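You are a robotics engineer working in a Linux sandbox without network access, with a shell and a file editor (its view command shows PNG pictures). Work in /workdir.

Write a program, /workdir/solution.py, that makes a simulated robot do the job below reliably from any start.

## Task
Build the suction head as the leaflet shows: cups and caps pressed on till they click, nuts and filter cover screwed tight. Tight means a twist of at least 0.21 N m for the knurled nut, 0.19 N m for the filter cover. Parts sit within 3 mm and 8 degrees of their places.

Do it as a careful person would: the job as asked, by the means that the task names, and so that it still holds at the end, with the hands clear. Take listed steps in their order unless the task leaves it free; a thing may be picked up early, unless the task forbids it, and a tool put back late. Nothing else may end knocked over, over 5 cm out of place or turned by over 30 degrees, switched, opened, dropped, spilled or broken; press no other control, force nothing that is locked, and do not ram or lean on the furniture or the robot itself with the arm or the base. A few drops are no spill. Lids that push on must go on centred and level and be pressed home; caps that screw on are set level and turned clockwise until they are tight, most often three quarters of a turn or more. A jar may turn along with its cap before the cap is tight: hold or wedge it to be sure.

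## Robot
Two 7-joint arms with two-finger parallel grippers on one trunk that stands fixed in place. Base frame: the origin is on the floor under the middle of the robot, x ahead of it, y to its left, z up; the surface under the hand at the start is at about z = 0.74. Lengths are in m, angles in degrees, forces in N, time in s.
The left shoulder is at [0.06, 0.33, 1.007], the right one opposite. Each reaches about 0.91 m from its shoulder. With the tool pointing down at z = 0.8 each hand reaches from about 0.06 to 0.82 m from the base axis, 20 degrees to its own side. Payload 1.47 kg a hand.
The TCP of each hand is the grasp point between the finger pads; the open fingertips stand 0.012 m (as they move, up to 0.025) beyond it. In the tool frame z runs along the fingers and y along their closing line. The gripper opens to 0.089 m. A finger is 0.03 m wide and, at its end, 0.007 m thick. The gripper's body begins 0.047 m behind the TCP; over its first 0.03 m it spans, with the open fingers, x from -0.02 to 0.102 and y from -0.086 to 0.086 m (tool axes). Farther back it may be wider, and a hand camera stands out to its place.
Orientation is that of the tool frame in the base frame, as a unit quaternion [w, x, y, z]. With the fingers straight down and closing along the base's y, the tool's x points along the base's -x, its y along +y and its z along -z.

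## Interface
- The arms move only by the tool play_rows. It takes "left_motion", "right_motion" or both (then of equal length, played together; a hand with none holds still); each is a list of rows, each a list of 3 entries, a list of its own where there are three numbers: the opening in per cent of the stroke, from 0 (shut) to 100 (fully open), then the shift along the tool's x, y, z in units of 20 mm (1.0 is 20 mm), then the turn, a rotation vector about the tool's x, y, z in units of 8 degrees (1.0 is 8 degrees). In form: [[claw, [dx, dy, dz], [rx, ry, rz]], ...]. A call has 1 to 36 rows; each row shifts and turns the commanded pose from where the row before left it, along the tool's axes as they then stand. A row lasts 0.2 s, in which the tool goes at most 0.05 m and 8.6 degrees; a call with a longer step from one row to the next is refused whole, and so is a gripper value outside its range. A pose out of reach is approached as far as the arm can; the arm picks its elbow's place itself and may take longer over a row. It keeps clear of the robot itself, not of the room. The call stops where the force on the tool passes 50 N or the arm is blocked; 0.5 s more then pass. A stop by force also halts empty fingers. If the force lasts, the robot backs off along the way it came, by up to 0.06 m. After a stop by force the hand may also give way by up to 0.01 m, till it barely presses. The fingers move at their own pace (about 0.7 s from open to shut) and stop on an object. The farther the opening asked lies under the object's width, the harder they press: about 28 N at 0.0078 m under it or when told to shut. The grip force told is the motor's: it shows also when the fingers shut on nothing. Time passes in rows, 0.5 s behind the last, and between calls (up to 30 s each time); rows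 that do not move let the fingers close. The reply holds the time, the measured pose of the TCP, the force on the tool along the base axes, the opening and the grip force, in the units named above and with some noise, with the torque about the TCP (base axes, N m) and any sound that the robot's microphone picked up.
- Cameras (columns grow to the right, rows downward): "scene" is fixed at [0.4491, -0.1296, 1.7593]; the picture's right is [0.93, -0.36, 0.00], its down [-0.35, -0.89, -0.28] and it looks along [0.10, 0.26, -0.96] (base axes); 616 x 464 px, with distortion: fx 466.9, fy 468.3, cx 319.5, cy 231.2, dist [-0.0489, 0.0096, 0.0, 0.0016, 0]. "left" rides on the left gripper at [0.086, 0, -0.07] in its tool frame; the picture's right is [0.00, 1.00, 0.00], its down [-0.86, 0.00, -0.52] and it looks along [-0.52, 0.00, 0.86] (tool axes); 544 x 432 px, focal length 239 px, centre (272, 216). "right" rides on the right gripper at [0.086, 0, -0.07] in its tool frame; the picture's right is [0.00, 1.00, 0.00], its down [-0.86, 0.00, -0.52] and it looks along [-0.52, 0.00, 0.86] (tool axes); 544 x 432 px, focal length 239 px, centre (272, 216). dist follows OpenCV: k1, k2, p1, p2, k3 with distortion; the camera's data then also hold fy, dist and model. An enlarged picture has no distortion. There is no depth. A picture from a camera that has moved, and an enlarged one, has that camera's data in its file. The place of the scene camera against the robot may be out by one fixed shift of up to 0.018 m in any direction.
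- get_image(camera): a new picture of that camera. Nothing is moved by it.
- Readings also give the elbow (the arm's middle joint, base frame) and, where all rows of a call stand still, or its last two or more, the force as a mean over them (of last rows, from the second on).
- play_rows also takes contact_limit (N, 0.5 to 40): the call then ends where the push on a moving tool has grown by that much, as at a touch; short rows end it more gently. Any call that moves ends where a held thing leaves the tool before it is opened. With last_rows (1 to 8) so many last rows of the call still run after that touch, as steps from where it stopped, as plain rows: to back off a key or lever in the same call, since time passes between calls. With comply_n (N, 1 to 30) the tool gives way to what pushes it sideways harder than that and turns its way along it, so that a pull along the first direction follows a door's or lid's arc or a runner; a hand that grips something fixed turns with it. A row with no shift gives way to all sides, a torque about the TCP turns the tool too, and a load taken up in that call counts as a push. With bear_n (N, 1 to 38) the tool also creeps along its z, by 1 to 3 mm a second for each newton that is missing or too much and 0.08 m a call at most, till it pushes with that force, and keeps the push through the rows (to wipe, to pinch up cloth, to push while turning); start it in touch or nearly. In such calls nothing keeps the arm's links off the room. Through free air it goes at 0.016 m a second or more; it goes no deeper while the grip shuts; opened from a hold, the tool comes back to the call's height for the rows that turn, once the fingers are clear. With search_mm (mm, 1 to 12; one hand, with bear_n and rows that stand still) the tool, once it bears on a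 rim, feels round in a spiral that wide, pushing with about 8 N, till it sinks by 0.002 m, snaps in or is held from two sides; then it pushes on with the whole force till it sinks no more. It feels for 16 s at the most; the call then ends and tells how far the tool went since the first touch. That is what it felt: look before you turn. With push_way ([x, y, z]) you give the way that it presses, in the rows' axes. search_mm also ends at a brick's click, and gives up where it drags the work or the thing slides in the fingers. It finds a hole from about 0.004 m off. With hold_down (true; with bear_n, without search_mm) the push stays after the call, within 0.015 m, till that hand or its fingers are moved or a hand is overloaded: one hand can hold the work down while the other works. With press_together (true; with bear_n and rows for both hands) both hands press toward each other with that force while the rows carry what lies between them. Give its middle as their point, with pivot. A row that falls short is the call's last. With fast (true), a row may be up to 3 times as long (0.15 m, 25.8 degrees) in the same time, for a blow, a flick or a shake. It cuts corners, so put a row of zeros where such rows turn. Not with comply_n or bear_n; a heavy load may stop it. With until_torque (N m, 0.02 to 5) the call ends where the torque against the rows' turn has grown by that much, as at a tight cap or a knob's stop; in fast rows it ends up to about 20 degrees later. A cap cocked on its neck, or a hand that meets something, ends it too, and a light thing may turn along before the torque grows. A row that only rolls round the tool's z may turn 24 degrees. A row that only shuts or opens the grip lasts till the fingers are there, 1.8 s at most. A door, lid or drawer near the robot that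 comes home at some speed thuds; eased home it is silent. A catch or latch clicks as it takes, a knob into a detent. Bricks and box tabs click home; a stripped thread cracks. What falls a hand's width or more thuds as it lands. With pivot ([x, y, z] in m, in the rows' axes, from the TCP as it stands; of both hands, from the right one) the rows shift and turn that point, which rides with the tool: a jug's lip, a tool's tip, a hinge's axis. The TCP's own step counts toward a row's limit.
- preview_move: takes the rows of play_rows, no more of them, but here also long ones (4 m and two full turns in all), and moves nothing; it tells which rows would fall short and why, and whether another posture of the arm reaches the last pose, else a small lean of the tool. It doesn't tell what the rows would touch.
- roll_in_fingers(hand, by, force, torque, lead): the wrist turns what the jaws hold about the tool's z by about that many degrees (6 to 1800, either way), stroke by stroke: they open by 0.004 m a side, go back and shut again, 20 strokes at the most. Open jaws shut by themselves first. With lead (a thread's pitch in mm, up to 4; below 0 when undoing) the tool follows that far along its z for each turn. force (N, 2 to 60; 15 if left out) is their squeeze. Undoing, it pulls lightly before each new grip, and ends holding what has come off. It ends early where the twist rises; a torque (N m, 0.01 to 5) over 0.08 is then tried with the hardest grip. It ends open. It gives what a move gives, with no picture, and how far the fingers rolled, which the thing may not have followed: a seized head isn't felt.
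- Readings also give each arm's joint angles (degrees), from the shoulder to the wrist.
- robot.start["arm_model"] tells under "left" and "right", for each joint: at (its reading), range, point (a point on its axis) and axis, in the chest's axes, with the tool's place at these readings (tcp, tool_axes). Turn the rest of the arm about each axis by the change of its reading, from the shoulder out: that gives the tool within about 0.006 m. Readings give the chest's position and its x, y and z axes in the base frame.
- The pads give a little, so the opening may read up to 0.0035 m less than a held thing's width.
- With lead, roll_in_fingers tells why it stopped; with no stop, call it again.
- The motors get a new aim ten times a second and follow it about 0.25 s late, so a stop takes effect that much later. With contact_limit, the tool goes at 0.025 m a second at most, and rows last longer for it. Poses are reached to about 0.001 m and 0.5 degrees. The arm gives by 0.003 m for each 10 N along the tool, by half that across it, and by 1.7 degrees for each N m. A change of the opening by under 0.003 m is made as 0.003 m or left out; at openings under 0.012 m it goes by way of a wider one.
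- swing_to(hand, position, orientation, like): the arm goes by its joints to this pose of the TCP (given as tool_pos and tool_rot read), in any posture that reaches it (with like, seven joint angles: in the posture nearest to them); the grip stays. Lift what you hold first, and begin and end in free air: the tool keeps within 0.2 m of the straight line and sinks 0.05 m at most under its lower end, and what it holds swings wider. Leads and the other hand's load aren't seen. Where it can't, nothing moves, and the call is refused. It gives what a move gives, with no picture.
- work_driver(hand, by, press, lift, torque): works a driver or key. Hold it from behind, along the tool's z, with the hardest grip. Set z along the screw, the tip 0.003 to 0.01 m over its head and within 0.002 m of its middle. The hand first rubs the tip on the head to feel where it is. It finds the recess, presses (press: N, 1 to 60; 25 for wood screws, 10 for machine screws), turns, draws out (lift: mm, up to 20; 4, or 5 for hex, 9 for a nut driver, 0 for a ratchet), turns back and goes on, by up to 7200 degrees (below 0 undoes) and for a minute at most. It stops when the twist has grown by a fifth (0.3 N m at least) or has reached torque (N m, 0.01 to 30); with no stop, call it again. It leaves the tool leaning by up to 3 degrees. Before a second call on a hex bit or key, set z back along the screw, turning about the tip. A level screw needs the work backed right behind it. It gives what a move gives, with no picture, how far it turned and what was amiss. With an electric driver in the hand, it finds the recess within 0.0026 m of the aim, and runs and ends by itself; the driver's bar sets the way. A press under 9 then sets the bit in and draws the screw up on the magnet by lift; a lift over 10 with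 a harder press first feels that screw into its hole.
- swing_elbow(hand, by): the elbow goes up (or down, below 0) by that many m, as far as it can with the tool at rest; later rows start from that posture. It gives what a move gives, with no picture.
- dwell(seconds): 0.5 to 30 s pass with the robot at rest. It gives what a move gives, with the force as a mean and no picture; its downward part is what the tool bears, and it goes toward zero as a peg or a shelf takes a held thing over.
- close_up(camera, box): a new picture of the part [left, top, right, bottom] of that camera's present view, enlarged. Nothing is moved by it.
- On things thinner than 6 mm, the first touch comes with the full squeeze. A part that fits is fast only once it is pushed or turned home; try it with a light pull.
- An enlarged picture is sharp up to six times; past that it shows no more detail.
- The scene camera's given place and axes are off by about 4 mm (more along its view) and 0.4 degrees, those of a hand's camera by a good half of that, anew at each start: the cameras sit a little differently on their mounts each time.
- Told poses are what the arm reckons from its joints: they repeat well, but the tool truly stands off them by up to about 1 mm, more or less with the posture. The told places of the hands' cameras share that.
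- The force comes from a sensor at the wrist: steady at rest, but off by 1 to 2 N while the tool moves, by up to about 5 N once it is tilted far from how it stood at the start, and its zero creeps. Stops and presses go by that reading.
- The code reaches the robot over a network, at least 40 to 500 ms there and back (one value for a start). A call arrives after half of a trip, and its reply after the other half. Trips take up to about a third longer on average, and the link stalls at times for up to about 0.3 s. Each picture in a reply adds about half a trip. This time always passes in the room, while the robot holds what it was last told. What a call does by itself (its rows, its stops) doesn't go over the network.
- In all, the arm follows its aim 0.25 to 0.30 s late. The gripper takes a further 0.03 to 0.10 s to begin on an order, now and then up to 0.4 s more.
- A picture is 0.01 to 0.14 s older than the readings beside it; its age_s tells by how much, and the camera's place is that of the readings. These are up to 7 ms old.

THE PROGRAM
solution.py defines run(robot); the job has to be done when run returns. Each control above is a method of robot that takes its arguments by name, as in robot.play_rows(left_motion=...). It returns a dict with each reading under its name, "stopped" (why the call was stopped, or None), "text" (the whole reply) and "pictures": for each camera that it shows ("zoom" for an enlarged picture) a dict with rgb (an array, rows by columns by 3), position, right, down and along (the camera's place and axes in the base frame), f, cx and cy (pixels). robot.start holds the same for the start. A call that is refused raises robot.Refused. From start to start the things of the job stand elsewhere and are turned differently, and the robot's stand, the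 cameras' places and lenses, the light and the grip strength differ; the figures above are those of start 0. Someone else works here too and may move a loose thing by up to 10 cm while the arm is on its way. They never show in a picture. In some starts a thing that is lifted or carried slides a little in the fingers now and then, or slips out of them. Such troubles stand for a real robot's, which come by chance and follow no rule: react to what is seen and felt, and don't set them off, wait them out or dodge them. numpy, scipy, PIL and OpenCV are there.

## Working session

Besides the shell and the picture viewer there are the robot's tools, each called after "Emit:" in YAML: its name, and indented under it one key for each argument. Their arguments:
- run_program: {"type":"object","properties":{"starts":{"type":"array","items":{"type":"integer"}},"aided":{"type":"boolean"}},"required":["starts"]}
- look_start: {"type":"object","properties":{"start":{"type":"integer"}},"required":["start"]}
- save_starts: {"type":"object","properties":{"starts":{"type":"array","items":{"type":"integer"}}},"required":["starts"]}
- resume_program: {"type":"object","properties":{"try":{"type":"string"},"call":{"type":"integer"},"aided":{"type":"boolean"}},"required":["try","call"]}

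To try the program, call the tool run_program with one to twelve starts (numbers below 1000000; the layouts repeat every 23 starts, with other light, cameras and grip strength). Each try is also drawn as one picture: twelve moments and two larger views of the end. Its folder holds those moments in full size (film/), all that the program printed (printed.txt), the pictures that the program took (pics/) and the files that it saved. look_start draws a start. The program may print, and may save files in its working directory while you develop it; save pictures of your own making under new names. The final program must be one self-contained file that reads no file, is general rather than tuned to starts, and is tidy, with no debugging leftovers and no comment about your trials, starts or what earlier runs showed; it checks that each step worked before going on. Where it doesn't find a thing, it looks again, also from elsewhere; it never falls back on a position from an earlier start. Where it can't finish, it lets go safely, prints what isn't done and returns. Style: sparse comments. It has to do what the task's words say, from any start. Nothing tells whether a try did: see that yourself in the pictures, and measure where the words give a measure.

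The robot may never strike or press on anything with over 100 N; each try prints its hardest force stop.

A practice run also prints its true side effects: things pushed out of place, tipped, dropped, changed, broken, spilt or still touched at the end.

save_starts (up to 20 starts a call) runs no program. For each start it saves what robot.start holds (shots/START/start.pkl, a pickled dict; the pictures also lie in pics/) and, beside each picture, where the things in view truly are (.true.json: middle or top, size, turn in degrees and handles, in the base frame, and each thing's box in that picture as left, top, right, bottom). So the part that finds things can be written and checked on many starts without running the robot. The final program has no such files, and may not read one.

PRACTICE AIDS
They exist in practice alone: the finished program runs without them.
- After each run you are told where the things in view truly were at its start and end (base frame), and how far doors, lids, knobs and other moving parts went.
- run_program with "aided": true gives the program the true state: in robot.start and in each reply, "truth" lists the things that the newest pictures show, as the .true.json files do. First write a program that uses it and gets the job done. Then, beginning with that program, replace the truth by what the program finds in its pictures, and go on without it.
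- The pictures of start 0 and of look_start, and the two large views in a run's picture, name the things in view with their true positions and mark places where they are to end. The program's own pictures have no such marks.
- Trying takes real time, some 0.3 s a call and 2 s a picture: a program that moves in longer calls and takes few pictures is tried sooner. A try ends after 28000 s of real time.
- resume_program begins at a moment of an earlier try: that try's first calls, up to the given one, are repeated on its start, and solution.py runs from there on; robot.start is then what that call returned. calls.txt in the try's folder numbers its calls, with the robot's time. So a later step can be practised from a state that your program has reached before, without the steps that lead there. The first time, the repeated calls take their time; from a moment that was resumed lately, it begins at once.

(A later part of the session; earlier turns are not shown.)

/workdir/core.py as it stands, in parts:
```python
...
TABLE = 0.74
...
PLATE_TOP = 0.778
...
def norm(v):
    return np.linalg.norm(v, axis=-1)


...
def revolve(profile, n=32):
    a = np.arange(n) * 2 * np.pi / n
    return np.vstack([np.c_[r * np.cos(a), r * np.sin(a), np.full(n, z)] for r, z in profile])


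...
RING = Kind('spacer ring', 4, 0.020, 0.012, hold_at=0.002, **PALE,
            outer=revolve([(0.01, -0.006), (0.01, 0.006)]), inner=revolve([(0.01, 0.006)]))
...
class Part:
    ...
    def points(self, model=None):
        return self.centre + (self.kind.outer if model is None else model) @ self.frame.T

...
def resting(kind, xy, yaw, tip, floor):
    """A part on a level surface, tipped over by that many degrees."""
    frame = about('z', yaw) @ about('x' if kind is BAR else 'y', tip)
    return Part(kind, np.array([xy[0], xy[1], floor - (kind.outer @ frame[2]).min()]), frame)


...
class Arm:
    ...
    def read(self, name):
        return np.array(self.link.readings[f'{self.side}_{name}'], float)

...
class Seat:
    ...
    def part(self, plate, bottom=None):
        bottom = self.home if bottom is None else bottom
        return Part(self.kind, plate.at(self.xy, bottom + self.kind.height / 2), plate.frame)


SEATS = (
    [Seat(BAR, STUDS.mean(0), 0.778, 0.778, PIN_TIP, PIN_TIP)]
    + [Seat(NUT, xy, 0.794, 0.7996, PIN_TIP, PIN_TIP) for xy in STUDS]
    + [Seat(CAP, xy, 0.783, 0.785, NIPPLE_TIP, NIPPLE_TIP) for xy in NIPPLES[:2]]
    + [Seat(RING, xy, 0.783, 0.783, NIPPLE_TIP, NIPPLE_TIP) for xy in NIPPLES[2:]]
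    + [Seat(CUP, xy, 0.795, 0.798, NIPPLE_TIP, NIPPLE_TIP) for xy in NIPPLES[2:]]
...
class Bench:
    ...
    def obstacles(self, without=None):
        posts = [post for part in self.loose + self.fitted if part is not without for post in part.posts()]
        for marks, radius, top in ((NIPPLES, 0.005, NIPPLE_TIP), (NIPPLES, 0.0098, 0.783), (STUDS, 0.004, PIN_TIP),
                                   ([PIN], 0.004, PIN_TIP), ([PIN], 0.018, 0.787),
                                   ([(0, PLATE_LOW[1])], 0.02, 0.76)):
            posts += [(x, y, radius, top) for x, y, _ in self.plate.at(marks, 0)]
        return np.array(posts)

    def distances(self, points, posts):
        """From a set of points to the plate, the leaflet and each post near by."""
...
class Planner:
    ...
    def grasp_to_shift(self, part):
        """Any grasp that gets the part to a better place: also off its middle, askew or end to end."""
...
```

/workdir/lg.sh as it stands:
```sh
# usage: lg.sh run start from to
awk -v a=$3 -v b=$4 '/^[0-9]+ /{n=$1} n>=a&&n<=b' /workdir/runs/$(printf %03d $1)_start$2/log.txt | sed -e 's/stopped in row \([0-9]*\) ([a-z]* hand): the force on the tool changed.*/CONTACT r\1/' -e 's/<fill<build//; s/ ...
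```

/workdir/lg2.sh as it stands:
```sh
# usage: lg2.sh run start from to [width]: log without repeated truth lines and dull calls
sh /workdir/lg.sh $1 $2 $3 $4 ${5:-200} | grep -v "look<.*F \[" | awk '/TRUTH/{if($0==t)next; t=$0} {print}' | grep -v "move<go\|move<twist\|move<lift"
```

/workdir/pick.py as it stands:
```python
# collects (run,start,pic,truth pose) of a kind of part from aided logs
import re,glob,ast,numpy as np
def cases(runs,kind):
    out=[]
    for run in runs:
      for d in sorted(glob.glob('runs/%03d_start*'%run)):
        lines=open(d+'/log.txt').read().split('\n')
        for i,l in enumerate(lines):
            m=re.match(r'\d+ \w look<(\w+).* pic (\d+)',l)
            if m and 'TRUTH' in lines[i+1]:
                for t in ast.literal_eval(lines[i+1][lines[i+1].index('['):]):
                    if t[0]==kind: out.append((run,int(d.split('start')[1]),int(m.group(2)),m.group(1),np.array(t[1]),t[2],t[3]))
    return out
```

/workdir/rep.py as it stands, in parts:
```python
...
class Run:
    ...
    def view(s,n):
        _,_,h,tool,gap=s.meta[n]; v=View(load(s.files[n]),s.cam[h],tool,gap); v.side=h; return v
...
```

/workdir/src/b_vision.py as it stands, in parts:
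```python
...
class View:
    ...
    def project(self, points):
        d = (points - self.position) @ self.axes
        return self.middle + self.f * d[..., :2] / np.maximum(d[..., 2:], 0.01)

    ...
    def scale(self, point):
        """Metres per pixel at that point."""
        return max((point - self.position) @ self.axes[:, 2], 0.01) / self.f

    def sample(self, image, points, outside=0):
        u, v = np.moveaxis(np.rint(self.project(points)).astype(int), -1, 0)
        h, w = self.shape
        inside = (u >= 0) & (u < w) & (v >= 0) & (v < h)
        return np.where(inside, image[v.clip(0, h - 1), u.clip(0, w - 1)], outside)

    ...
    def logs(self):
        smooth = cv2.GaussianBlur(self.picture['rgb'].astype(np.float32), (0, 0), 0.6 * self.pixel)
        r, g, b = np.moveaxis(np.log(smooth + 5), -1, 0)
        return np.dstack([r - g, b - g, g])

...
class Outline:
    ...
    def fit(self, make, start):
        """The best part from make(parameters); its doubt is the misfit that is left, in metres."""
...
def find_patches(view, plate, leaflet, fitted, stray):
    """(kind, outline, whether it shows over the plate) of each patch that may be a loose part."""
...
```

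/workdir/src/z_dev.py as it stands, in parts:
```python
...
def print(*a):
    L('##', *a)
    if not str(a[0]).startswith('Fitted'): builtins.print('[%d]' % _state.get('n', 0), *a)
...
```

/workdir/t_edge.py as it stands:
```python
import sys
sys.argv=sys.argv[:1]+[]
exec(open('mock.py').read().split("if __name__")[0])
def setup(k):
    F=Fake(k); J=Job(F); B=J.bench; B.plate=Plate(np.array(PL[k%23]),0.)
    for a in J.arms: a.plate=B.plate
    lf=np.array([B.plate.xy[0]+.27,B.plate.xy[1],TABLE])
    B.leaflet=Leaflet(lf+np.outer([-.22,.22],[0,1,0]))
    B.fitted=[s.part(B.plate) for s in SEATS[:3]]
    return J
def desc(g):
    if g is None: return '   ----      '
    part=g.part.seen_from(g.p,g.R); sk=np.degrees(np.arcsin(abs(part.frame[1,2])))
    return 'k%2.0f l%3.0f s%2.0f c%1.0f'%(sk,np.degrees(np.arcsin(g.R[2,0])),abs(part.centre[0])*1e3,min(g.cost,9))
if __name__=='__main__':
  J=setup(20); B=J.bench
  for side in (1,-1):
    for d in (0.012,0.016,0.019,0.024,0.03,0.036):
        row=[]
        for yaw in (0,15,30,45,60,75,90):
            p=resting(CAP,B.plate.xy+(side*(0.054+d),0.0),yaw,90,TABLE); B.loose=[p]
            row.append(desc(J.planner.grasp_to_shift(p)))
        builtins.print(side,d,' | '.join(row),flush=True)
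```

```bash
cd /workdir && sh lg2.sh 21 8 645 672 600 | grep "^##\|plan\|seen in\|grip<take\|feel<" | sed -e 's/cup [^;]*; *//g; s/filter [^;]*; *//g; s/cover [^;]*; *//g; s/array//g' | cut -c1-200 | head -12; echo; sh lg2.sh 21 8 157 175 900 | grep "^##\|plan\|seen in\|grip<take\|feel<" | sed -e 's/ring [^;]*; *//g; s/cap [^;]*; *//g; s/cup [^;]*; *//g; s/filter [^;]*; *//g; s/cover [^;]*; *//g; s/array//g' | cut -c1-200 | head -8; echo;  sh lg2.sh 21 14 60 200 900 | grep "^##\|plan\|seen in.*bar \[\|grip<take\|feel<\|TRUTH" | sed -e 's/nut [^;]*; *//g; s/ring [^;]*; *//g; s/cap [^;]*; *//g; s/cup [^;]*; *//g; s/filter [^;]*; *//g; s/cover [^;]*; *//g; s/array//g' | cut -c1-170 | head -30
```

```text
## DROP spacer ring at [0.624 0.1122 0.8471]
## Setback: the spacer ring slipped out of the fingers.
 seen in 137 cup [ 0.7394 -0.2333 0.757 ] up1.0 d0.4 missing []
 plan None False 1.4s
 seen in 138 cup [0.4699 0.0362 0.757 ] up1.0 d0.5 missing []
 seen in 139 nut [0.6648 0.1849 0.7485] up1.0 d2.8; cover [ 0.5782 -0.1773 0.7665] up1.0 d3.2 missing []
## Setback: no spacer ring was found where it can be taken.
 seen in 140 nut [0.6648 0.1843 0.7485] up1.0 d3.0; cover [ 0.5629 -0.2143 0.7665] up1.0 d3.2 missing []
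 plan None False 1.4s
 seen in 141 nut [0.6633 0.185 0.754 ] up0.0 d2.7; cup [ 0.4624 -0.3267 0.757 ] up1.0 d2.1 missing []
 seen in 142 nut [0.6646 0.1858 0.7485] up1.0 d3.0; cup [0.4699 0.0362 0.757 ] up1.0 d0.5 missing []
## Setback: no spacer ring was found where it can be taken.

 seen in 35 cup [0.4699 0.036 0.757 ] up1.0 d1.0 missing []
 seen in 36 nut [0.6648 0.1834 0.7485] up1.0 d2.7; ring [0.5913 0.4526 0.746 ] up1.0 d0.7 missing []
## Setback: no knurled nut was found where it can be taken.
 seen in 37 nut [0.6647 0.1836 0.7485] up1.0 d2.7; filter [ 0.7193 -0.1233 0.7515] up0.0 d3.4 missing []
 plan None False 0.9s
 seen in 38 ring [0.691 0.3825 0.746 ] up1.0 d0.9 missing []
 seen in 39 nut [0.664 0.1844 0.7485] up1.0 d3.1; ring [0.5909 0.4534 0.746 ] up1.0 d0.7 missing []
## Setback: no knurled nut was found where it can be taken.

## DROP stop bar at [0.6565 0.0451 0.8338]
 TRUTH pic [('bar', [0.7, 0.068, 0.772], -10.0, 91)]
## Setback: the stop bar slipped out of the fingers.
 seen in 25 bar [0.6973 0.0676 0.752 ] up0.0 d4.2 missing []
 plan ('left', 'bar [0.6973 0.0676 0.752 ] up0.0 d4.2', ([0.6973, 0.0676, 0.7668]), 'toolz', ([ 0., 0., -1.]), 'cost 0.1') False 0.4s
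## The stop bar is not where it was; looking again.
 seen in 31 bar [0.705 0.0894 0.748 ] up1.0 d3.9 missing []
 plan ('left', 'bar [0.705 0.0894 0.748 ] up1.0 d3.9', ([0.705 , 0.0894, 0.767 ]), 'toolz', ([ 0., 0., -1.]), 'cost 0.4') True 0.1s
## The stop bar is not where it was; looking again.
 plan ('left', 'bar [0.6999 0.0688 0.7722] up0.0 d0.3', ([0.6983, 0.0692, 0.7694]), 'toolz', ([ 0.17, -0.04, -0.98]), 'cost 1.2') False 1.3s
148 t252 l grip<take [0.6985 0.0697 0.841 ] F [-0.3, 0.7, -0.6] Tz -0.02 g 0.0257 0.1 
149 t256 l move<feel<take [0.6974 0.0691 0.7694] F [-0.2, 0.5, -0.4] Tz 0.0 g 0.0257 0.2 
150 t258 l grip<take [0.6976 0.0691 0.7698] F [0.0, 0.6, -0.3] Tz -0.01 g 0.0159 28.0 
 TRUTH pic [('bar', [0.7, 0.068, 0.772], -11.0, 91)]
 TRUTH pic [('bar', [0.721, 0.068, 0.773], -11.0, 91)]
 TRUTH pic [('bar', [0.721, 0.068, 0.832], -11.0, 91)]
 TRUTH pic [('bar', [0.575, 0.299, 0.832], -11.0, 91)]
 TRUTH pic [('bar', [0.576, 0.299, 0.795], -11.0, 91)]
155 t274 l move<feel<put_down [0.5739 0.3003 0.7696] F [-0.4, 0.6, 0.1] Tz -0.02 g 0.0159 27.9 ['CONTACT r16
 TRUTH pic [('bar', [0.577, 0.299, 0.772], -11.0, 91)]
156 t276 l move<feel<put_down [0.5732 0.3006 0.7699] F [-0.4, 0.6, 0.1] Tz -0.02 g 0.0159 27.8 ['CONTACT r3
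 TRUTH pic [('bar', [0.576, 0.299, 0.772], -11.0, 90)]
157 t277 l move<feel<put_down [0.5735 0.3005 0.7698] F [-0.1, 0.7, 0.1] Tz -0.02 g 0.0159 27.8 ['CONTACT r4
 TRUTH pic [('bar', [0.576, 0.299, 0.772], -12.0, 90)]
 TRUTH pic [('bar', [0.577, 0.299, 0.752], 167.0, 90)]
 plan ('left', 'bar [0.5758 0.3 0.7715] up0.0 d10.0', ([0.5972, 0.2954, 0.7673]), 'toolz', ([ 0.85, -0.18, -0.5 ]), 'cost 0.4') False 0.0s
## Setback: no clear way leads there.
 seen in 44 bar [0.5774 0.2992 0.752 ] up0.0 d1.1; ring [0.5981 0.1587 0.746 ] up1.0 d3.3 missing []
 plan ('left', 'bar [0.5774 0.2992 0.752 ] up0.0 d1.1', ([0.553 , 0.3048, 0.771 ]), 'toolz', ([-0.49, 0.11, -0.87]), 'cost 1.4') False 0.0s
 seen in 45 bar [0.5777 0.2997 0.752 ] up0.0 d0.6 missing []
```

```bash
cd /workdir && grep -A1 "pic 137" runs/021_start8/log.txt | tail -1 | cut -c1-300; grep "seen in 13[789]\|seen in 14[01]" runs/021_start8/log.txt | grep -o "ring [^;]*" | head; cat > t_pl.py <<'E'
exec(open('t_edge.py').read().split("if __name__=='__main__':\n  J")[0])
J=setup(8); B=J.bench; B.fitted=[s.part(B.plate) for s in SEATS[:8]]
for y in (0.09,0.038,0.03,0.022,0.0,-0.03,-0.1):
    row=[]
    for x in (0,0.012,0.023,0.035,0.045):
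        p=resting(RING,B.plate.xy+(x,y),0,0,PLATE_TOP); 
        if B.distances(p.points(),B.obstacles(p))[:-2].min()<=0: row.append('      x      '); continue
        B.loose=[p]; row.append(desc(J.planner.grasp_to_shift(p))); B.loose=[]
    builtins.print(y,' | '.join(row),flush=True)
E
python t_pl.py
```

```text
  TRUTH pic [('ring', [0.623, 0.113, 0.784], 97.0, 0), ('ring', [0.63, 0.135, 0.789], -54.0, 0), ('ring', [0.63, 0.015, 0.789], -172.0, 0), ('ring', [0.57, 0.135, 0.789], 103.0, 0)]
0.09 k 0 l 10 s 7 c9 |    ----       | k 0 l  0 s10 c9 | k 0 l  0 s 5 c9 | k 0 l  0 s 0 c9
0.038 k 0 l  0 s 0 c8 | k 0 l  0 s 0 c6 | k 0 l  0 s 0 c4 | k 0 l  0 s 0 c5 | k 0 l  0 s10 c7
0.03 k 0 l  0 s 0 c5 | k 0 l  0 s 0 c7 | k 0 l  0 s 0 c5 | k 0 l  0 s 0 c4 | k 0 l  0 s 0 c6
0.022 k 0 l  0 s 0 c7 | k 0 l 10 s 2 c6 | k 0 l  0 s 0 c4 | k 0 l  0 s 0 c4 | k 0 l  0 s 5 c7
0.0 k 0 l  0 s 0 c4 |       x       |       x       |       x       |       x      
-0.03 k 0 l  0 s 0 c4 | k 0 l  0 s 0 c7 | k 0 l  0 s 0 c5 | k 0 l  0 s 0 c4 | k 0 l  0 s 0 c6
-0.1 k 0 l  0 s 0 c3 | k 0 l  0 s 0 c3 | k 0 l  0 s 0 c3 | k 0 l  0 s 0 c3 | k 0 l  0 s 0 c3
```

```bash
cd /workdir && grep "seen in" runs/021_start8/log.txt | awk -F'seen in ' '{print $2}' | grep -o "^[0-9]* \|ring [^;]*" | tr '\n' ' ' | sed 's/ \([0-9]\+\)  ring/\n\1 ring/g' | grep -v "^ *$" | tail -22 | cut -c1-260
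```

```text
98 ring [0.5932 0.4564 0.746 ] up1.0 d0.8 missing ['blanking cap'] 99  100 
101 ring [0.6747 0.315  0.746 ] up1.0 d0.5 ring [0.7845 0.3443 0.746 ] up1.0 d0.5 ring [0.5911 0.4536 0.746 ] up1.0 d0.6 ring [0.6915 0.3826 0.746 ] up1.0 d0.4 missing ['blanking cap']
102 ring [0.6747 0.3161 0.746 ] up1.0 d0.6 ring [0.6915 0.3826 0.746 ] up1.0 d0.4 ring [0.785  0.3456 0.746 ] up1.0 d0.7 103 
104 ring [0.6753 0.3146 0.746 ] up1.0 d0.9
105 ring [0.6748 0.315  0.746 ] up1.0 d0.4 ring [0.6915 0.3826 0.746 ] up1.0 d0.4 ring [0.5911 0.4536 0.746 ] up1.0 d0.6 missing ['blanking cap'] 106 
107 ring [0.6747 0.3152 0.746 ] up1.0 d0.3 ring [0.6915 0.3826 0.746 ] up1.0 d0.4 missing ['blanking cap'] 108  109  110  111 
112 ring [0.5912 0.4537 0.746 ] up1.0 d0.7 ring [0.6747 0.3152 0.746 ] up1.0 d0.3 ring [0.6915 0.3826 0.746 ] up1.0 d0.4 missing ['blanking cap']
113 ring [0.7847 0.3443 0.746 ] up1.0 d0.8 ring [0.6747 0.3152 0.746 ] up1.0 d0.3 ring [0.6915 0.3826 0.746 ] up1.0 d0.4 ring [0.5912 0.4537 0.746 ] up1.0 d0.7
114 ring [0.6747 0.3152 0.746 ] up1.0 d0.3
115 ring [0.6747 0.3152 0.746 ] up1.0 d0.3 ring [0.6915 0.3826 0.746 ] up1.0 d0.4 ring [0.5917 0.4538 0.746 ] up1.0 d0.6 116  117 
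118 ring [0.5911 0.4541 0.746 ] up1.0 d0.7 ring [0.6747 0.3152 0.746 ] up1.0 d0.3 ring [0.6915 0.3826 0.746 ] up1.0 d0.4
119 ring [0.6747 0.3152 0.746 ] up1.0 d0.3 ring [0.6915 0.3826 0.746 ] up1.0 d0.4 ring [0.7845 0.3442 0.746 ] up1.0 d0.8 ring [0.5911 0.4541 0.746 ] up1.0 d0.7
120 ring [0.6747 0.3152 0.746 ] up1.0 d0.3
121 ring [0.5916 0.4537 0.746 ] up1.0 d0.3
123 ring [0.675 0.315 0.746] up1.0 d0.2 ring [0.6918 0.3826 0.746 ] up1.0 d0.2 missing []
125 ring [0.7859 0.3471 0.746 ] up1.0 d0.7 ring [0.6918 0.3826 0.746 ] up1.0 d0.2
126 ring [0.6918 0.3828 0.746 ] up1.0 d0.2 ring [0.7848 0.3447 0.746 ] up1.0 d0.6 missing []
128 ring [0.7849 0.3445 0.746 ] up1.0 d0.2 missing []
130 ring [0.5917 0.4532 0.746 ] up1.0 d0.2 missing [] 132 
133 ring [0.6653 0.2454 0.746 ] up1.0 d0.9
134 ring [0.6653 0.2453 0.746 ] up1.0 d0.9
135 ring [0.6659 0.2454 0.746 ] up1.0 d0.2 ring [0.6033 0.2089 0.746 ] up1.0 d1.1 missing [] 137  138  139  140  141  142  143  144  145  146  147  148  149  150  151  152  153  154  155  158  160  161  164  167  169  170  173  176  
```

```bash
cd /workdir && grep -n "^##" runs/021_start2/log.txt | grep -v "not where" | sed -n '28,75p' | cut -c1-90 | awk -F'## ' '{print $2}' | uniq -c | cut -c1-90; grep "TRUTH" runs/021_start2/log.txt | grep cup | sed "s/('cup', //g" | uniq | awk 'NR%6==1' | cut -c12-170 | head -20
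```

```text
      1 The spacer ring has not found its seat; feeling for it.
      1 Setback: the spacer ring does not go onto its seat.
      1 The spacer ring has not found its seat; feeling for it.
      1 Setback: the spacer ring does not go onto its seat.
      1 The spacer ring has not found its seat; feeling for it.
      1 Setback: the spacer ring does not go onto its seat.
      1 The spacer ring has not found its seat; feeling for it.
      1 Setback: the spacer ring does not go onto its seat.
      1 The spacer ring has not found its seat; feeling for it.
      1 Setback: the spacer ring does not go onto its seat.
      1 FAILED the spacer ring could not be fitted
      1 Fitted: spacer ring.
      1 Setback: the spacer ring slipped out of the fingers.
      7 Setback: no spacer ring was found where it can be taken.
      1 FAILED the spacer ring could not be fitted
      1 Fitted: spacer ring.
      1 The suction cup has not found its seat; feeling for it.
      1 Setback: the suction cup is not on its seat.
      1 Setback: the suction cup cannot be made out from close by.
      1 Setback: the suction cup has slid in the fingers.
      1 The suction cup has not found its seat; feeling for it.
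      1 Fitted: suction cup.
      1 The suction cup has not found its seat; feeling for it.
      1 Fitted: suction cup.
      1 DROP suction cup at [ 0.6665 -0.0435  0.8457]
      1 Setback: the suction cup slipped out of the fingers.
      1 Fitted: suction cup.
      1 Setback: no suction cup was found where it can be taken.
      1 Setback: the suction cup cannot be made out from close by.
      1 Setback: no suction cup was found where it can be taken.
      1 Setback: the suction cup cannot be made out from close by.
      1 Setback: no suction cup was found where it can be taken.
      1 DROP suction cup at [0.439  0.0045 0.8754]
      1 Setback: the suction cup slipped out of the fingers.
      1 Fitted: suction cup.
      1 DROP air filter at [ 0.5721 -0.0452  0.8426]
      1 Setback: the air filter slipped out of the fingers.
      1 Fitted: air filter.
      1 Fitted: filter cover.
      1 The suction head is built.
 [[0.747, -0.092, 0.754], 77.0, 82), [0.57, 0.185, 0.812], -2.0, 0), [0.644, 0.161, 0.797], 7.0, 100), [0.63, 0.185, 0.812], 160.0, 0)]
 [[0.428, 0.003, 0.777], 108.0, 83), [0.57, 0.185, 0.812], -2.0, 0), [0.644, 0.161, 0.797], 7.0, 100), [0.63, 0.185, 0.812], 160.0, 0)]
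 [[0.426, 0.001, 0.875], 57.0, 2), [0.57, 0.185, 0.812], -2.0, 0), [0.644, 0.161, 0.797], 7.0, 100), [0.63, 0.185, 0.812], 160.0, 0)]
 [[0.425, 0.001, 0.816], 57.0, 0), [0.57, 0.185, 0.812], -2.0, 0), [0.644, 0.161, 0.797], 7.0, 100), [0.63, 0.185, 0.812], 160.0, 0)]
 [[0.63, 0.065, 0.814], 57.0, 0), [0.57, 0.185, 0.812], -2.0, 0), [0.644, 0.161, 0.797], 7.0, 100), [0.63, 0.185, 0.812], 160.0, 0)]
 [[0.63, 0.065, 0.812], 57.0, 0), [0.57, 0.185, 0.812], -2.0, 0), [0.45, -0.009, 0.754], 10.0, 82), [0.321, 0.114, 0.754], -40.0, 82)]
 [[0.63, 0.065, 0.812], 57.0, 0), [0.57, 0.185, 0.812], -2.0, 0), [0.425, 0.001, 0.757], 41.0, 1), [0.32, 0.114, 0.754], -40.0, 82)]
 [[0.63, 0.065, 0.812], 57.0, 0), [0.57, 0.185, 0.812], -2.0, 0), [0.57, 0.065, 0.814], 86.0, 1), [0.32, 0.114, 0.754], -40.0, 82)]
```

```bash
cd /workdir && n=$(grep -n "suction cup is not on its seat" runs/021_start2/log.txt | head -1 | cut -d: -f1); head -$n runs/021_start2/log.txt | tail -34 | sed -e 's/stopped in row \([0-9]*\) ([a-z]* hand): the force on the tool changed.*/CONTACT r\1/; s/<fill<build//; s/<fit<fill//; s/<fill//;s/play<//; s/  */ /g' | grep -v "look<.*F \[" | cut -c1-230; grep -n "plan.*cup" runs/021_start2/log.txt | head -3 | cut -c1-200
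```

```text
738 t1538 l move<feel<press [0.6356 0.1765 0.859 ] F [0.8, -0.7, 1.0] Tz 0.0 g 0.0225 0.6 ['CONTACT r3
739 t1539 l move<push_home<press [0.6364 0.1762 0.8586] F [2.6, -1.2, 2.5] Tz -0.02 g 0.0229 1.2 
740 t1540 l move<push_home<press [0.6372 0.1758 0.8578] F [2.3, -1.3, 4.4] Tz -0.01 g 0.0229 0.6 
741 t1541 l move<push_home<press [0.6389 0.1757 0.8561] F [3.4, -1.1, 5.2] Tz -0.02 g 0.0229 1.7 
742 t1542 l move<push_home<press [0.6395 0.1756 0.8548] F [4.3, -1.2, 6.3] Tz -0.02 g 0.0229 2.1 
743 t1543 l move<push_home<press [0.6407 0.1757 0.8528] F [5.0, -1.1, 7.1] Tz -0.01 g 0.0231 2.4 
744 t1544 l move<push_home<press [0.6421 0.1754 0.8524] F [5.6, -1.4, 8.7] Tz -0.03 g 0.0231 2.0 
745 t1545 l move<push_home<press [0.6436 0.1746 0.8508] F [6.9, -1.4, 9.0] Tz -0.03 g 0.0231 3.2 
746 t1546 l move<push_home<press [0.645 0.1741 0.8493] F [8.0, -2.7, 9.8] Tz -0.04 g 0.0235 3.0 
747 t1547 l move<push_home<press [0.6389 0.1759 0.8543] F [5.1, -1.5, 5.7] Tz -0.03 g 0.0231 1.9 
748 t1548 l move<lift<press [0.6354 0.1761 0.8689] F [0.6, -0.4, 0.2] Tz -0.01 g 0.0225 0.1 
749 t1549 l grip<press<fit [0.6355 0.1761 0.869 ] F [0.6, -0.5, 0.1] Tz -0.02 g 0.0443 0.1 
750 t1550 l move<go<press [0.6292 0.1856 0.8922] F [0.1, -0.5, -0.4] Tz 0.0 g 0.0443 0.1 
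752 l look<is_on<press<fit pic 99
 share suction cup 0.80
753 t1553 l grip<press<fit [0.6296 0.1856 0.8927] F [0.4, -0.4, -0.3] Tz 0.0 g 0.0225 0.1 
754 t1554 l move<go<press [0.6351 0.1768 0.8733] F [0.8, -0.8, 0.2] Tz 0.0 g 0.0225 0.2 
755 t1557 l move<feel<press [0.6357 0.1767 0.8555] F [1.6, -1.1, 2.0] Tz -0.02 g 0.0225 0.7 
756 t1558 l move<push_home<press [0.6362 0.1757 0.8539] F [2.2, -1.6, 4.1] Tz 0.0 g 0.0229 0.5 
757 t1559 l move<push_home<press [0.6367 0.1756 0.8534] F [3.7, -1.6, 5.7] Tz -0.01 g 0.0229 1.2 
758 t1560 l move<push_home<press [0.6387 0.1754 0.8526] F [4.5, -2.0, 7.4] Tz -0.01 g 0.0229 1.9 
759 t1561 l move<push_home<press [0.6394 0.1744 0.8516] F [5.1, -2.6, 8.2] Tz -0.02 g 0.0231 1.6 
760 t1562 l move<push_home<press [0.6406 0.174 0.8505] F [6.5, -3.3, 8.7] Tz -0.03 g 0.0231 1.7 
761 t1563 l move<push_home<press [0.6372 0.176 0.8388] F [0.4, -0.6, -0.8] Tz -0.01 g 0.0225 0.0 
762 t1564 l move<push_home<press [0.6352 0.1772 0.8391] F [0.7, -0.6, 0.0] Tz 0.0 g 0.0225 0.1 
763 t1566 l move<lift<press [0.6347 0.1767 0.8588] F [0.3, -0.5, 0.0] Tz -0.01 g 0.0225 0.0 
764 t1567 l grip<press<fit [0.6346 0.177 0.8577] F [0.3, -0.7, 0.0] Tz 0.0 g 0.0443 0.1 
765 t1568 l move<go<press [0.6296 0.1858 0.8917] F [0.5, -0.6, -0.1] Tz 0.0 g 0.0443 0.2 
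767 l look<is_on pic 100
 share suction cup 0.13
 NOT ON
## Setback: the suction cup is not on its seat.
1305:  plan ('left', 'cup [ 0.6634 -0.1012  0.757 ] up1.0 d1.1', array([ 0.6629, -0.1003,  0.7754]), 'toolz', array([ 0.05, -0.09, -0.99]), 'cost 2.0') True 0.1s
1310:  plan ('left', 'cup [ 0.6645 -0.0989  0.757 ] up1.0 d0.3', array([ 0.664 , -0.098 ,  0.7754]), 'toolz', array([ 0.05, -0.09, -0.99]), 'cost 1.4') True 0.1s
1408:  plan ('left', 'cup [0.6423 0.1652 0.7925] up0.2 d1.8', array([0.6364, 0.1733, 0.8118]), 'toolz', array([ 0.,  0., -1.]), 'cost 3.6') False 4.6s
```

```bash
cd /workdir && sh lg2.sh 21 2 700 738 230 | cut -c1-200
```

```text
700 t1494 l move<push_home<press [0.6368 0.1789 0.8356] F [0.0, -1.1, 19.6] Tz -0.01 g 0.0216 27.7 
701 t1495 l move<push_home<press [0.6374 0.1783 0.8351] F [0.6, -1.9, 21.3] Tz -0.01 g 0.0216 27.8 
702 t1496 l move<push_home<press [0.6381 0.1767 0.8342] F [1.1, -2.8, 23.2] Tz -0.01 g 0.0216 28.1 
703 t1496 l move<push_home<press [0.6388 0.1745 0.8327] F [2.0, -4.7, 23.8] Tz 0.01 g 0.0216 28.0 
704 t1498 l move<push_home<press [0.6396 0.1724 0.8307] F [2.7, -7.0, 23.5] Tz 0.03 g 0.0216 27.6 
705 t1498 l move<push_home<press [0.6402 0.1694 0.827 ] F [7.8, -8.6, 19.6] Tz -0.06 g 0.0269 28.8 
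706 t1499 l move<push_home<press [0.641 0.169 0.8209] F [8.0, -8.8, 15.4] Tz -0.04 g 0.0315 27.5 
707 t1500 l move<push_home<press [0.638 0.1741 0.8234] F [7.2, -7.4, 8.9] Tz 0.0 g 0.0315 27.7 
708 t1502 l grip<let_go<press [0.6376 0.1747 0.8236] F [0.4, -1.0, 0.1] Tz 0.0 g 0.0443 0.0 
711 l look<is_on<press<fit pic 97
 share suction cup 0.80
712 t1506 l grip<press<fit [0.6324 0.1802 0.8736] F [-0.1, -0.5, 0.1] Tz 0.0 g 0.0225 0.2 
714 t1510 l move<feel<press [0.6352 0.1768 0.8615] F [0.2, -0.5, 1.4] Tz -0.02 g 0.0229 0.7 ['CONTACT r10
715 t1511 l move<feel<press [0.6356 0.1764 0.8614] F [0.0, -0.5, 1.0] Tz 0.0 g 0.0225 0.6 ['CONTACT r4
716 t1512 l move<push_home<press [0.636 0.1761 0.8614] F [0.0, -1.1, 4.0] Tz -0.01 g 0.0229 0.2 
717 t1513 l move<push_home<press [0.6366 0.1754 0.8606] F [-0.6, -1.1, 6.0] Tz 0.0 g 0.0229 0.9 
718 t1514 l move<push_home<press [0.6367 0.1749 0.8602] F [-0.8, -1.8, 8.8] Tz 0.01 g 0.0231 1.1 
719 t1515 l move<push_home<press [0.6371 0.174 0.8597] F [-1.2, -2.1, 11.0] Tz 0.02 g 0.0231 1.3 
720 t1517 l move<push_home<press [0.6374 0.1724 0.8592] F [-1.1, -2.2, 13.4] Tz 0.03 g 0.0235 4.9 
721 t1518 l move<push_home<press [0.6378 0.1716 0.8587] F [-1.7, -3.0, 15.8] Tz 0.04 g 0.0239 5.0 
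722 t1519 l move<push_home<press [0.6386 0.1703 0.8584] F [1.0, -4.5, 16.9] Tz 0.02 g 0.0239 5.4 
723 t1520 l move<push_home<press [0.6399 0.1692 0.8576] F [0.7, -4.8, 18.5] Tz 0.03 g 0.0244 6.5 
724 t1521 l move<push_home<press [0.6413 0.1685 0.8564] F [3.0, -4.8, 20.2] Tz 0.0 g 0.0248 7.8 
725 t1522 l move<push_home<press [0.6438 0.1681 0.8549] F [6.4, -5.1, 18.6] Tz -0.06 g 0.0252 8.2 
726 t1523 l move<push_home<press [0.6462 0.1688 0.852 ] F [10.6, -4.1, 17.5] Tz -0.13 g 0.0252 10.6 
727 t1524 l move<push_home<press [0.648 0.1689 0.8505] F [12.1, -3.5, 17.6] Tz -0.14 g 0.0248 10.6 
728 t1525 l move<push_home<press [0.6503 0.1691 0.8485] F [13.5, -3.6, 17.3] Tz -0.15 g 0.0248 9.5 
729 t1527 l move<push_home<press [0.6397 0.1762 0.856 ] F [0.8, -0.5, 1.1] Tz 0.0 g 0.0216 1.7 ['stopped in row 1 (left hand): the held thing left the tool; the commanded pose is now the measured one'
731 t1529 l grip<press<fit [0.6395 0.1761 0.8757] F [0.4, -0.5, -0.1] Tz -0.01 g 0.0443 0.1 
734 l look<is_on<press<fit pic 98
 share suction cup 0.93
735 t1533 l grip<press<fit [0.6298 0.1854 0.8919] F [0.6, -0.6, 0.0] Tz -0.01 g 0.0225 0.1 
737 t1537 l move<feel<press [0.6362 0.1762 0.8589] F [1.4, -0.4, 1.5] Tz -0.01 g 0.0225 0.5 ['CONTACT r10
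738 t1538 l move<feel<press [0.6356 0.1765 0.859 ] F [0.8, -0.7, 1.0] Tz 0.0 g 0.0225 0.6 ['CONTACT r3
```

```bash
cd /workdir && sh lg2.sh 21 2 676 699 260 | cut -c1-250; grep -B1 -A3 "feeling for it" runs/020_start*/log.txt | grep "bear<" | sed -e 's/.*start\([0-9]*\).log.txt-\([0-9]*\) t[0-9]* \(.\) [^ ]* /\1 \2 /; s/Tz.*first touch//; s/stopped in row . (.* hand): //' | cut -c1-150
```

```text
677 l look<overview<search<approach pic 93
678 t1447 l swing<swing_over<travel<overview [0.68 0.1998 1.0193] F [0.5, -0.8, 0.1] Tz 0.03 g 0.0888 0.1 [15, 11, -2, 107, -12, 33, 22] 
680 l look<overview<search<approach pic 94
 seen in 93 cup [ 0.4435 -0.0465 0.757 ] up1.0 d0.9; filter [ 0.4358 -0.1482 0.757 ] up1.0 d0.9; cup [ 0.5671 -0.1295 0.757 ] up1.0 d1.2; cup [ 0.6639 -0.1 0.757 ] up1.0 d0.8 missing []
 seen in 94 cup [ 0.6634 -0.1012 0.757 ] up1.0 d1.1; cover [ 0.6347 -0.177 0.7665] up1.0 d2.7; ring [0.8232 0.1782 0.746 ] up1.0 d0.5; cup [ 0.5671 -0.1295 0.757 ] up1.0 d1.2 missing []
## Setback: no spacer ring was found where it can be taken.
## FAILED the spacer ring could not be fitted
## Fitted: spacer ring.
 plan ('left', 'cup [ 0.6634 -0.1012 0.757 ] up1.0 d1.1', array([ 0.6629, -0.1003, 0.7754]), 'toolz', array([ 0.05, -0.09, -0.99]), 'cost 2.0') True 0.1s
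681 t1452 l swing<swing_over<travel<approach [ 0.6622 -0.1003 0.8355] F [0.5, -0.6, 0.1] Tz -0.01 g 0.0888 0.1 [34, 66, 2, 37, 0, 71, -25] 
683 l look<approach pic 95
 seen in 95 cup [ 0.6645 -0.0989 0.757 ] up1.0 d0.3; cover [ 0.6369 -0.1703 0.7665] up1.0 d0.4; cup [ 0.5665 -0.1269 0.757 ] up1.0 d0.9 missing []
 plan ('left', 'cup [ 0.6645 -0.0989 0.757 ] up1.0 d0.3', array([ 0.664 , -0.098 , 0.7754]), 'toolz', array([ 0.05, -0.09, -0.99]), 'cost 1.4') True 0.1s
685 t1456 l grip<take [ 0.6636 -0.0974 0.8171] F [0.7, -0.5, 0.3] Tz -0.01 g 0.0456 0.1 
686 t1459 l move<feel<take [ 0.6642 -0.0978 0.7754] F [0.5, -0.3, 0.2] Tz -0.01 g 0.0456 0.0 
687 t1460 l grip<take [ 0.6643 -0.0979 0.7775] F [-0.7, 0.4, 3.0] Tz -0.02 g 0.0221 28.0 
689 t1465 l swing<swing_over<travel<insert [0.6299 0.1857 0.8776] F [0.4, -0.6, 0.0] Tz -0.02 g 0.0221 27.7 [13, 24, 0, 101, 6, 51, -51] 
691 l look<has_slid<insert<fit pic 96
 slide suction cup 0.8
693 t1470 l move<feel<insert [0.6296 0.1859 0.8426] F [0.8, -0.9, 0.2] Tz 0.0 g 0.0221 28.2 ['CONTACT r4
694 t1471 l move<feel<insert [0.6297 0.1859 0.8426] F [0.7, -0.8, 0.3] Tz -0.01 g 0.0221 28.2 ['CONTACT r3
## The suction cup has not found its seat; feeling for it.
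695 t1489 l bear<insert<fit [0.6351 0.1812 0.8367] F [0.7, 0.1, 8.7] Tz -0.01 g 0.0216 27.8 ['the left tool went since the first touch: [0.0054, -0.0045, -0.0057]']
696 t1490 l grip<press<fit [0.6352 0.1813 0.8367] F [0.8, 0.2, 8.9] Tz -0.01 g 0.0216 28.0 
697 t1490 l move<push_home<press [0.6354 0.1812 0.8366] F [-0.9, 0.6, 12.1] Tz 0.0 g 0.0216 27.5 
698 t1492 l move<push_home<press [0.6361 0.1804 0.8364] F [-0.3, 0.6, 14.7] Tz -0.02 g 0.0216 27.8 
699 t1493 l move<push_home<press [0.6365 0.18 0.8362] F [0.0, -0.3, 17.2] Tz 0.0 g 0.0216 27.9 
127 338 [0.6287 0.1856 0.8314] F [-0.4, -0.2, 1.1] : [-0.0015, 0.0006, -0.0086]', 'it sank and bears again, or is held from two sides; the commanded p
127 421 [0.5702 0.0642 0.829 ] F [-3.9, 0.3, 11.2] : [0.0006, -0.0012, -0.0031]']
127 448 [ 0.5941 -0.0165  0.8284] F [0.5, 1.0, 1.0] : [-0.0018, -0.0005, 0.0001]', 'it sank and bears again, or is held from two sides; the commanded 
131 360 [0.6308 0.0847 0.8307] F [-0.6, 0.3, 2.0] : [0.0003, -0.0007, -0.0087]', 'it sank and bears again, or is held from two sides; the commanded po
131 410 [0.5708 0.0877 0.8293] F [-0.8, 0.2, 0.5] : [0.0015, 0.002, -0.0116]', 'it sank and bears again, or is held from two sides; the commanded pose
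135 102 [0.6844 0.1957 0.8282] F [-0.1, -0.1, 0.6] : [-0.0004, 0.0001, -0.0003]', 'it sank and bears again, or is held from two sides; the commanded p
135 148 [0.6171 0.1956 0.8283] F [1.0, 0.1, 0.4] : [-0.0006, 0.0005, -0.0071]', 'it sank and bears again, or is held from two sides; the commanded pos
135 290 [0.6205 0.0757 0.8178] F [0.9, 0.2, 0.6] : [-0.0001, 0.0007, -0.0202]', 'heard: snap', 'it sank and bears again, or is held from two sides; th
135 437 [0.6811 0.1358 0.8295] F [-0.1, -0.1, 1.5] : [-0.0008, 0.0002, -0.0103]', 'it sank and bears again, or is held from two sides; the commanded p
135 466 [0.6219 0.1318 0.8331] F [-0.2, -0.4, 0.4] : [0.0011, -0.0038, -0.0066]', 'it sank and bears again, or is held from two sides; the commanded p
135 498 [0.6806 0.015  0.8322] F [-0.3, -0.3, 2.4] : [-0.0005, 0.0, -0.0088]', 'it sank and bears again, or is held from two sides; the commanded pose
137 132 [0.6344 0.1446 0.8284] F [0.2, 0.1, 0.3] : [-0.0013, 0.0002, -0.0068]', 'it sank and bears again, or is held from two sides; the commanded pos
137 482 [0.6306 0.0846 0.8311] F [-0.5, -0.1, 1.2] : [-0.0014, 0.0009, -0.0084]', 'it sank and bears again, or is held from two sides; the commanded p
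137 512 [0.5652 0.082  0.834 ] F [0.0, 0.1, 1.6] : [-0.0016, -0.0025, -0.0093]', 'it sank and bears again, or is held from two sides; the commanded po
137 541 [ 0.6303 -0.0357  0.8316] F [-0.7, 0.5, 0.9] : [-0.0004, -0.0002, -0.0087]', 'it sank and bears again, or is held from two sides; the commande
139 300 [0.6787 0.0146 0.812 ] F [0.4, 0.6, 0.0] : [-0.0011, 0.0002, -0.0201]', 'it sank and bears again, or is held from two sides; the commanded pos
139 341 [0.6802 0.1362 0.8346] F [0.3, 0.8, -0.3] : [-0.0007, 0.002, -0.0057]', 'it sank and bears again, or is held from two sides; the commanded pos
139 402 [0.6798 0.0146 0.832 ] F [-0.7, -0.8, 1.5] : [-0.0009, -0.0004, -0.0072]', 'it sank and bears again, or is held from two sides; the commanded 
139 458 [ 0.6504 -0.0655  0.8271] F [-0.7, -0.1, 1.0] : [-0.001, -0.0005, -0.0196]', 'it sank and bears again, or is held from two sides; the commande
141 347 [0.6302 0.0339 0.8307] F [-0.8, -0.1, 1.4] : [-0.0004, -0.0008, -0.0083]', 'it sank and bears again, or is held from two sides; the commanded 
141 378 [0.5703 0.0342 0.8314] F [-0.2, -0.3, 1.0] : [0.0004, -0.0004, -0.0088]', 'it sank and bears again, or is held from two sides; the commanded p
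141 426 [ 0.6302 -0.0867  0.8314] F [-0.2, 0.0, 1.3] : [-0.0005, -0.0004, -0.0085]', 'it sank and bears again, or is held from two sides; the commande
```

```bash
cd /workdir && cat > t_ring2.py <<'E'
from rep import *
from pick import cases
import re
def feats(v,P):
    for kind,o,over in find_patches(v,R.plate[v.side],R.leaflet,[],None):
        if kind is RING and np.linalg.norm(o.middle-v.project(P))*v.scale(P)<0.008:
            p=o.fit(lambda x:resting(RING,x,0,0,TABLE),P[:2]); g=v.logs[...,2]
            ann=v.sample(g,p.points(revolve([(0.0078,0.006)],24))); bore=v.sample(g,p.points(revolve([(0.002,0.006),(0.0038,0.006)],12)))
            ly=min((o.fit(lambda x:resting(RING,x[:2],x[2],90,TABLE),[*P[:2],y]) for y in (0,45,90,135)),key=lambda q:q.doubt)
            return v.scale(P)*1e3,p.doubt*1e3,ly.doubt*1e3,np.percentile(ann,90)-np.percentile(ann,15),np.percentile(ann,15)-np.percentile(bore,25)
RR={}; seen=[]
print('lying')
for run,st,n,who,P,yaw,tilt in cases([21],'ring'):
    if tilt<60 or P[2]>0.76: continue
    R=RR.get((run,st)) or Run(run,st); RR[run,st]=R; v=R.view(n); uv=v.project(P)
    if not(20<uv[0]<v.shape[1]-20 and 20<uv[1]<v.shape[0]-20) or n>70: continue
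    f=feats(v,P)
    if f: print(st,n,np.round(f,2))
F=[]
for d in sorted(glob.glob('runs/019*')+glob.glob('runs/020*')):
    run,st=map(int,re.findall(r'\d+',d)); R=Run(run,st)
    for m in re.finditer(r'seen in (\d+) ring \[(.*?)\] up1.0 d(0\.[0-4])',open(d+'/log.txt').read()):
        P=np.array([float(x) for x in m.group(2).split()])
        if P[2]>0.75 or int(m.group(1))>100: continue
        f=feats(R.view(int(m.group(1))),P)
        if f: F.append(f)
F=np.array(F); print(len(F)); 
for sel in (F[:,0]<0.4,F[:,0]>=0.4): print(sel.sum()); print(np.percentile(F[sel],[0,5,50,95,100],axis=0).round(2))
E
python t_ring2.py
```

```text
lying
2 52 [ 1.23  0.31  0.53  1.11 -1.11]
2 53 [ 0.34  0.56  0.42  1.19 -1.14]
2 58 [ 1.09  0.32  0.57  1.25 -1.27]
2 59 [ 0.35  0.49  0.27  1.23 -1.08]
2 65 [ 0.33  0.25  1.75  0.98 -0.93]
2 66 [ 0.35  0.46  0.36  1.1  -1.08]
2 67 [ 0.35  0.42  0.27  1.17 -1.14]
2 68 [ 0.35  0.41  0.26  1.03 -1.01]
2 69 [ 0.35  0.43  0.32  1.17 -1.16]
2 70 [ 0.35  0.4   0.38  1.09 -1.07]Traceback (most recent call last):
  File "/workdir/t_ring2.py", line 23, in <module>
    P=np.array([float(x) for x in m.group(2).split()])
                ~~~~~^^^
ValueError: could not convert string to float: ']'
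```

```bash
cd /workdir && sed -i 's/ring \\\[(.\*?)\\\] up1/ring \\[([^]]*)\\] up1/' t_ring2.py && python t_ring2.py | tail -14
```

```text
2 70 [ 0.35  0.4   0.38  1.09 -1.07]
110
82
[[0.33 0.05 0.48 0.02 1.07]
 [0.35 0.06 0.6  0.02 1.18]
 [0.37 0.08 0.79 0.05 1.39]
 [0.38 0.13 0.98 0.11 1.99]
 [0.4  0.14 1.26 0.35 2.21]]
28
[[0.41 0.09 0.39 0.02 1.02]
 [0.43 0.1  0.59 0.02 1.1 ]
 [0.62 0.15 0.78 0.04 1.36]
 [1.53 0.32 1.5  0.1  1.65]
 [1.59 0.42 1.97 0.16 1.78]]
```

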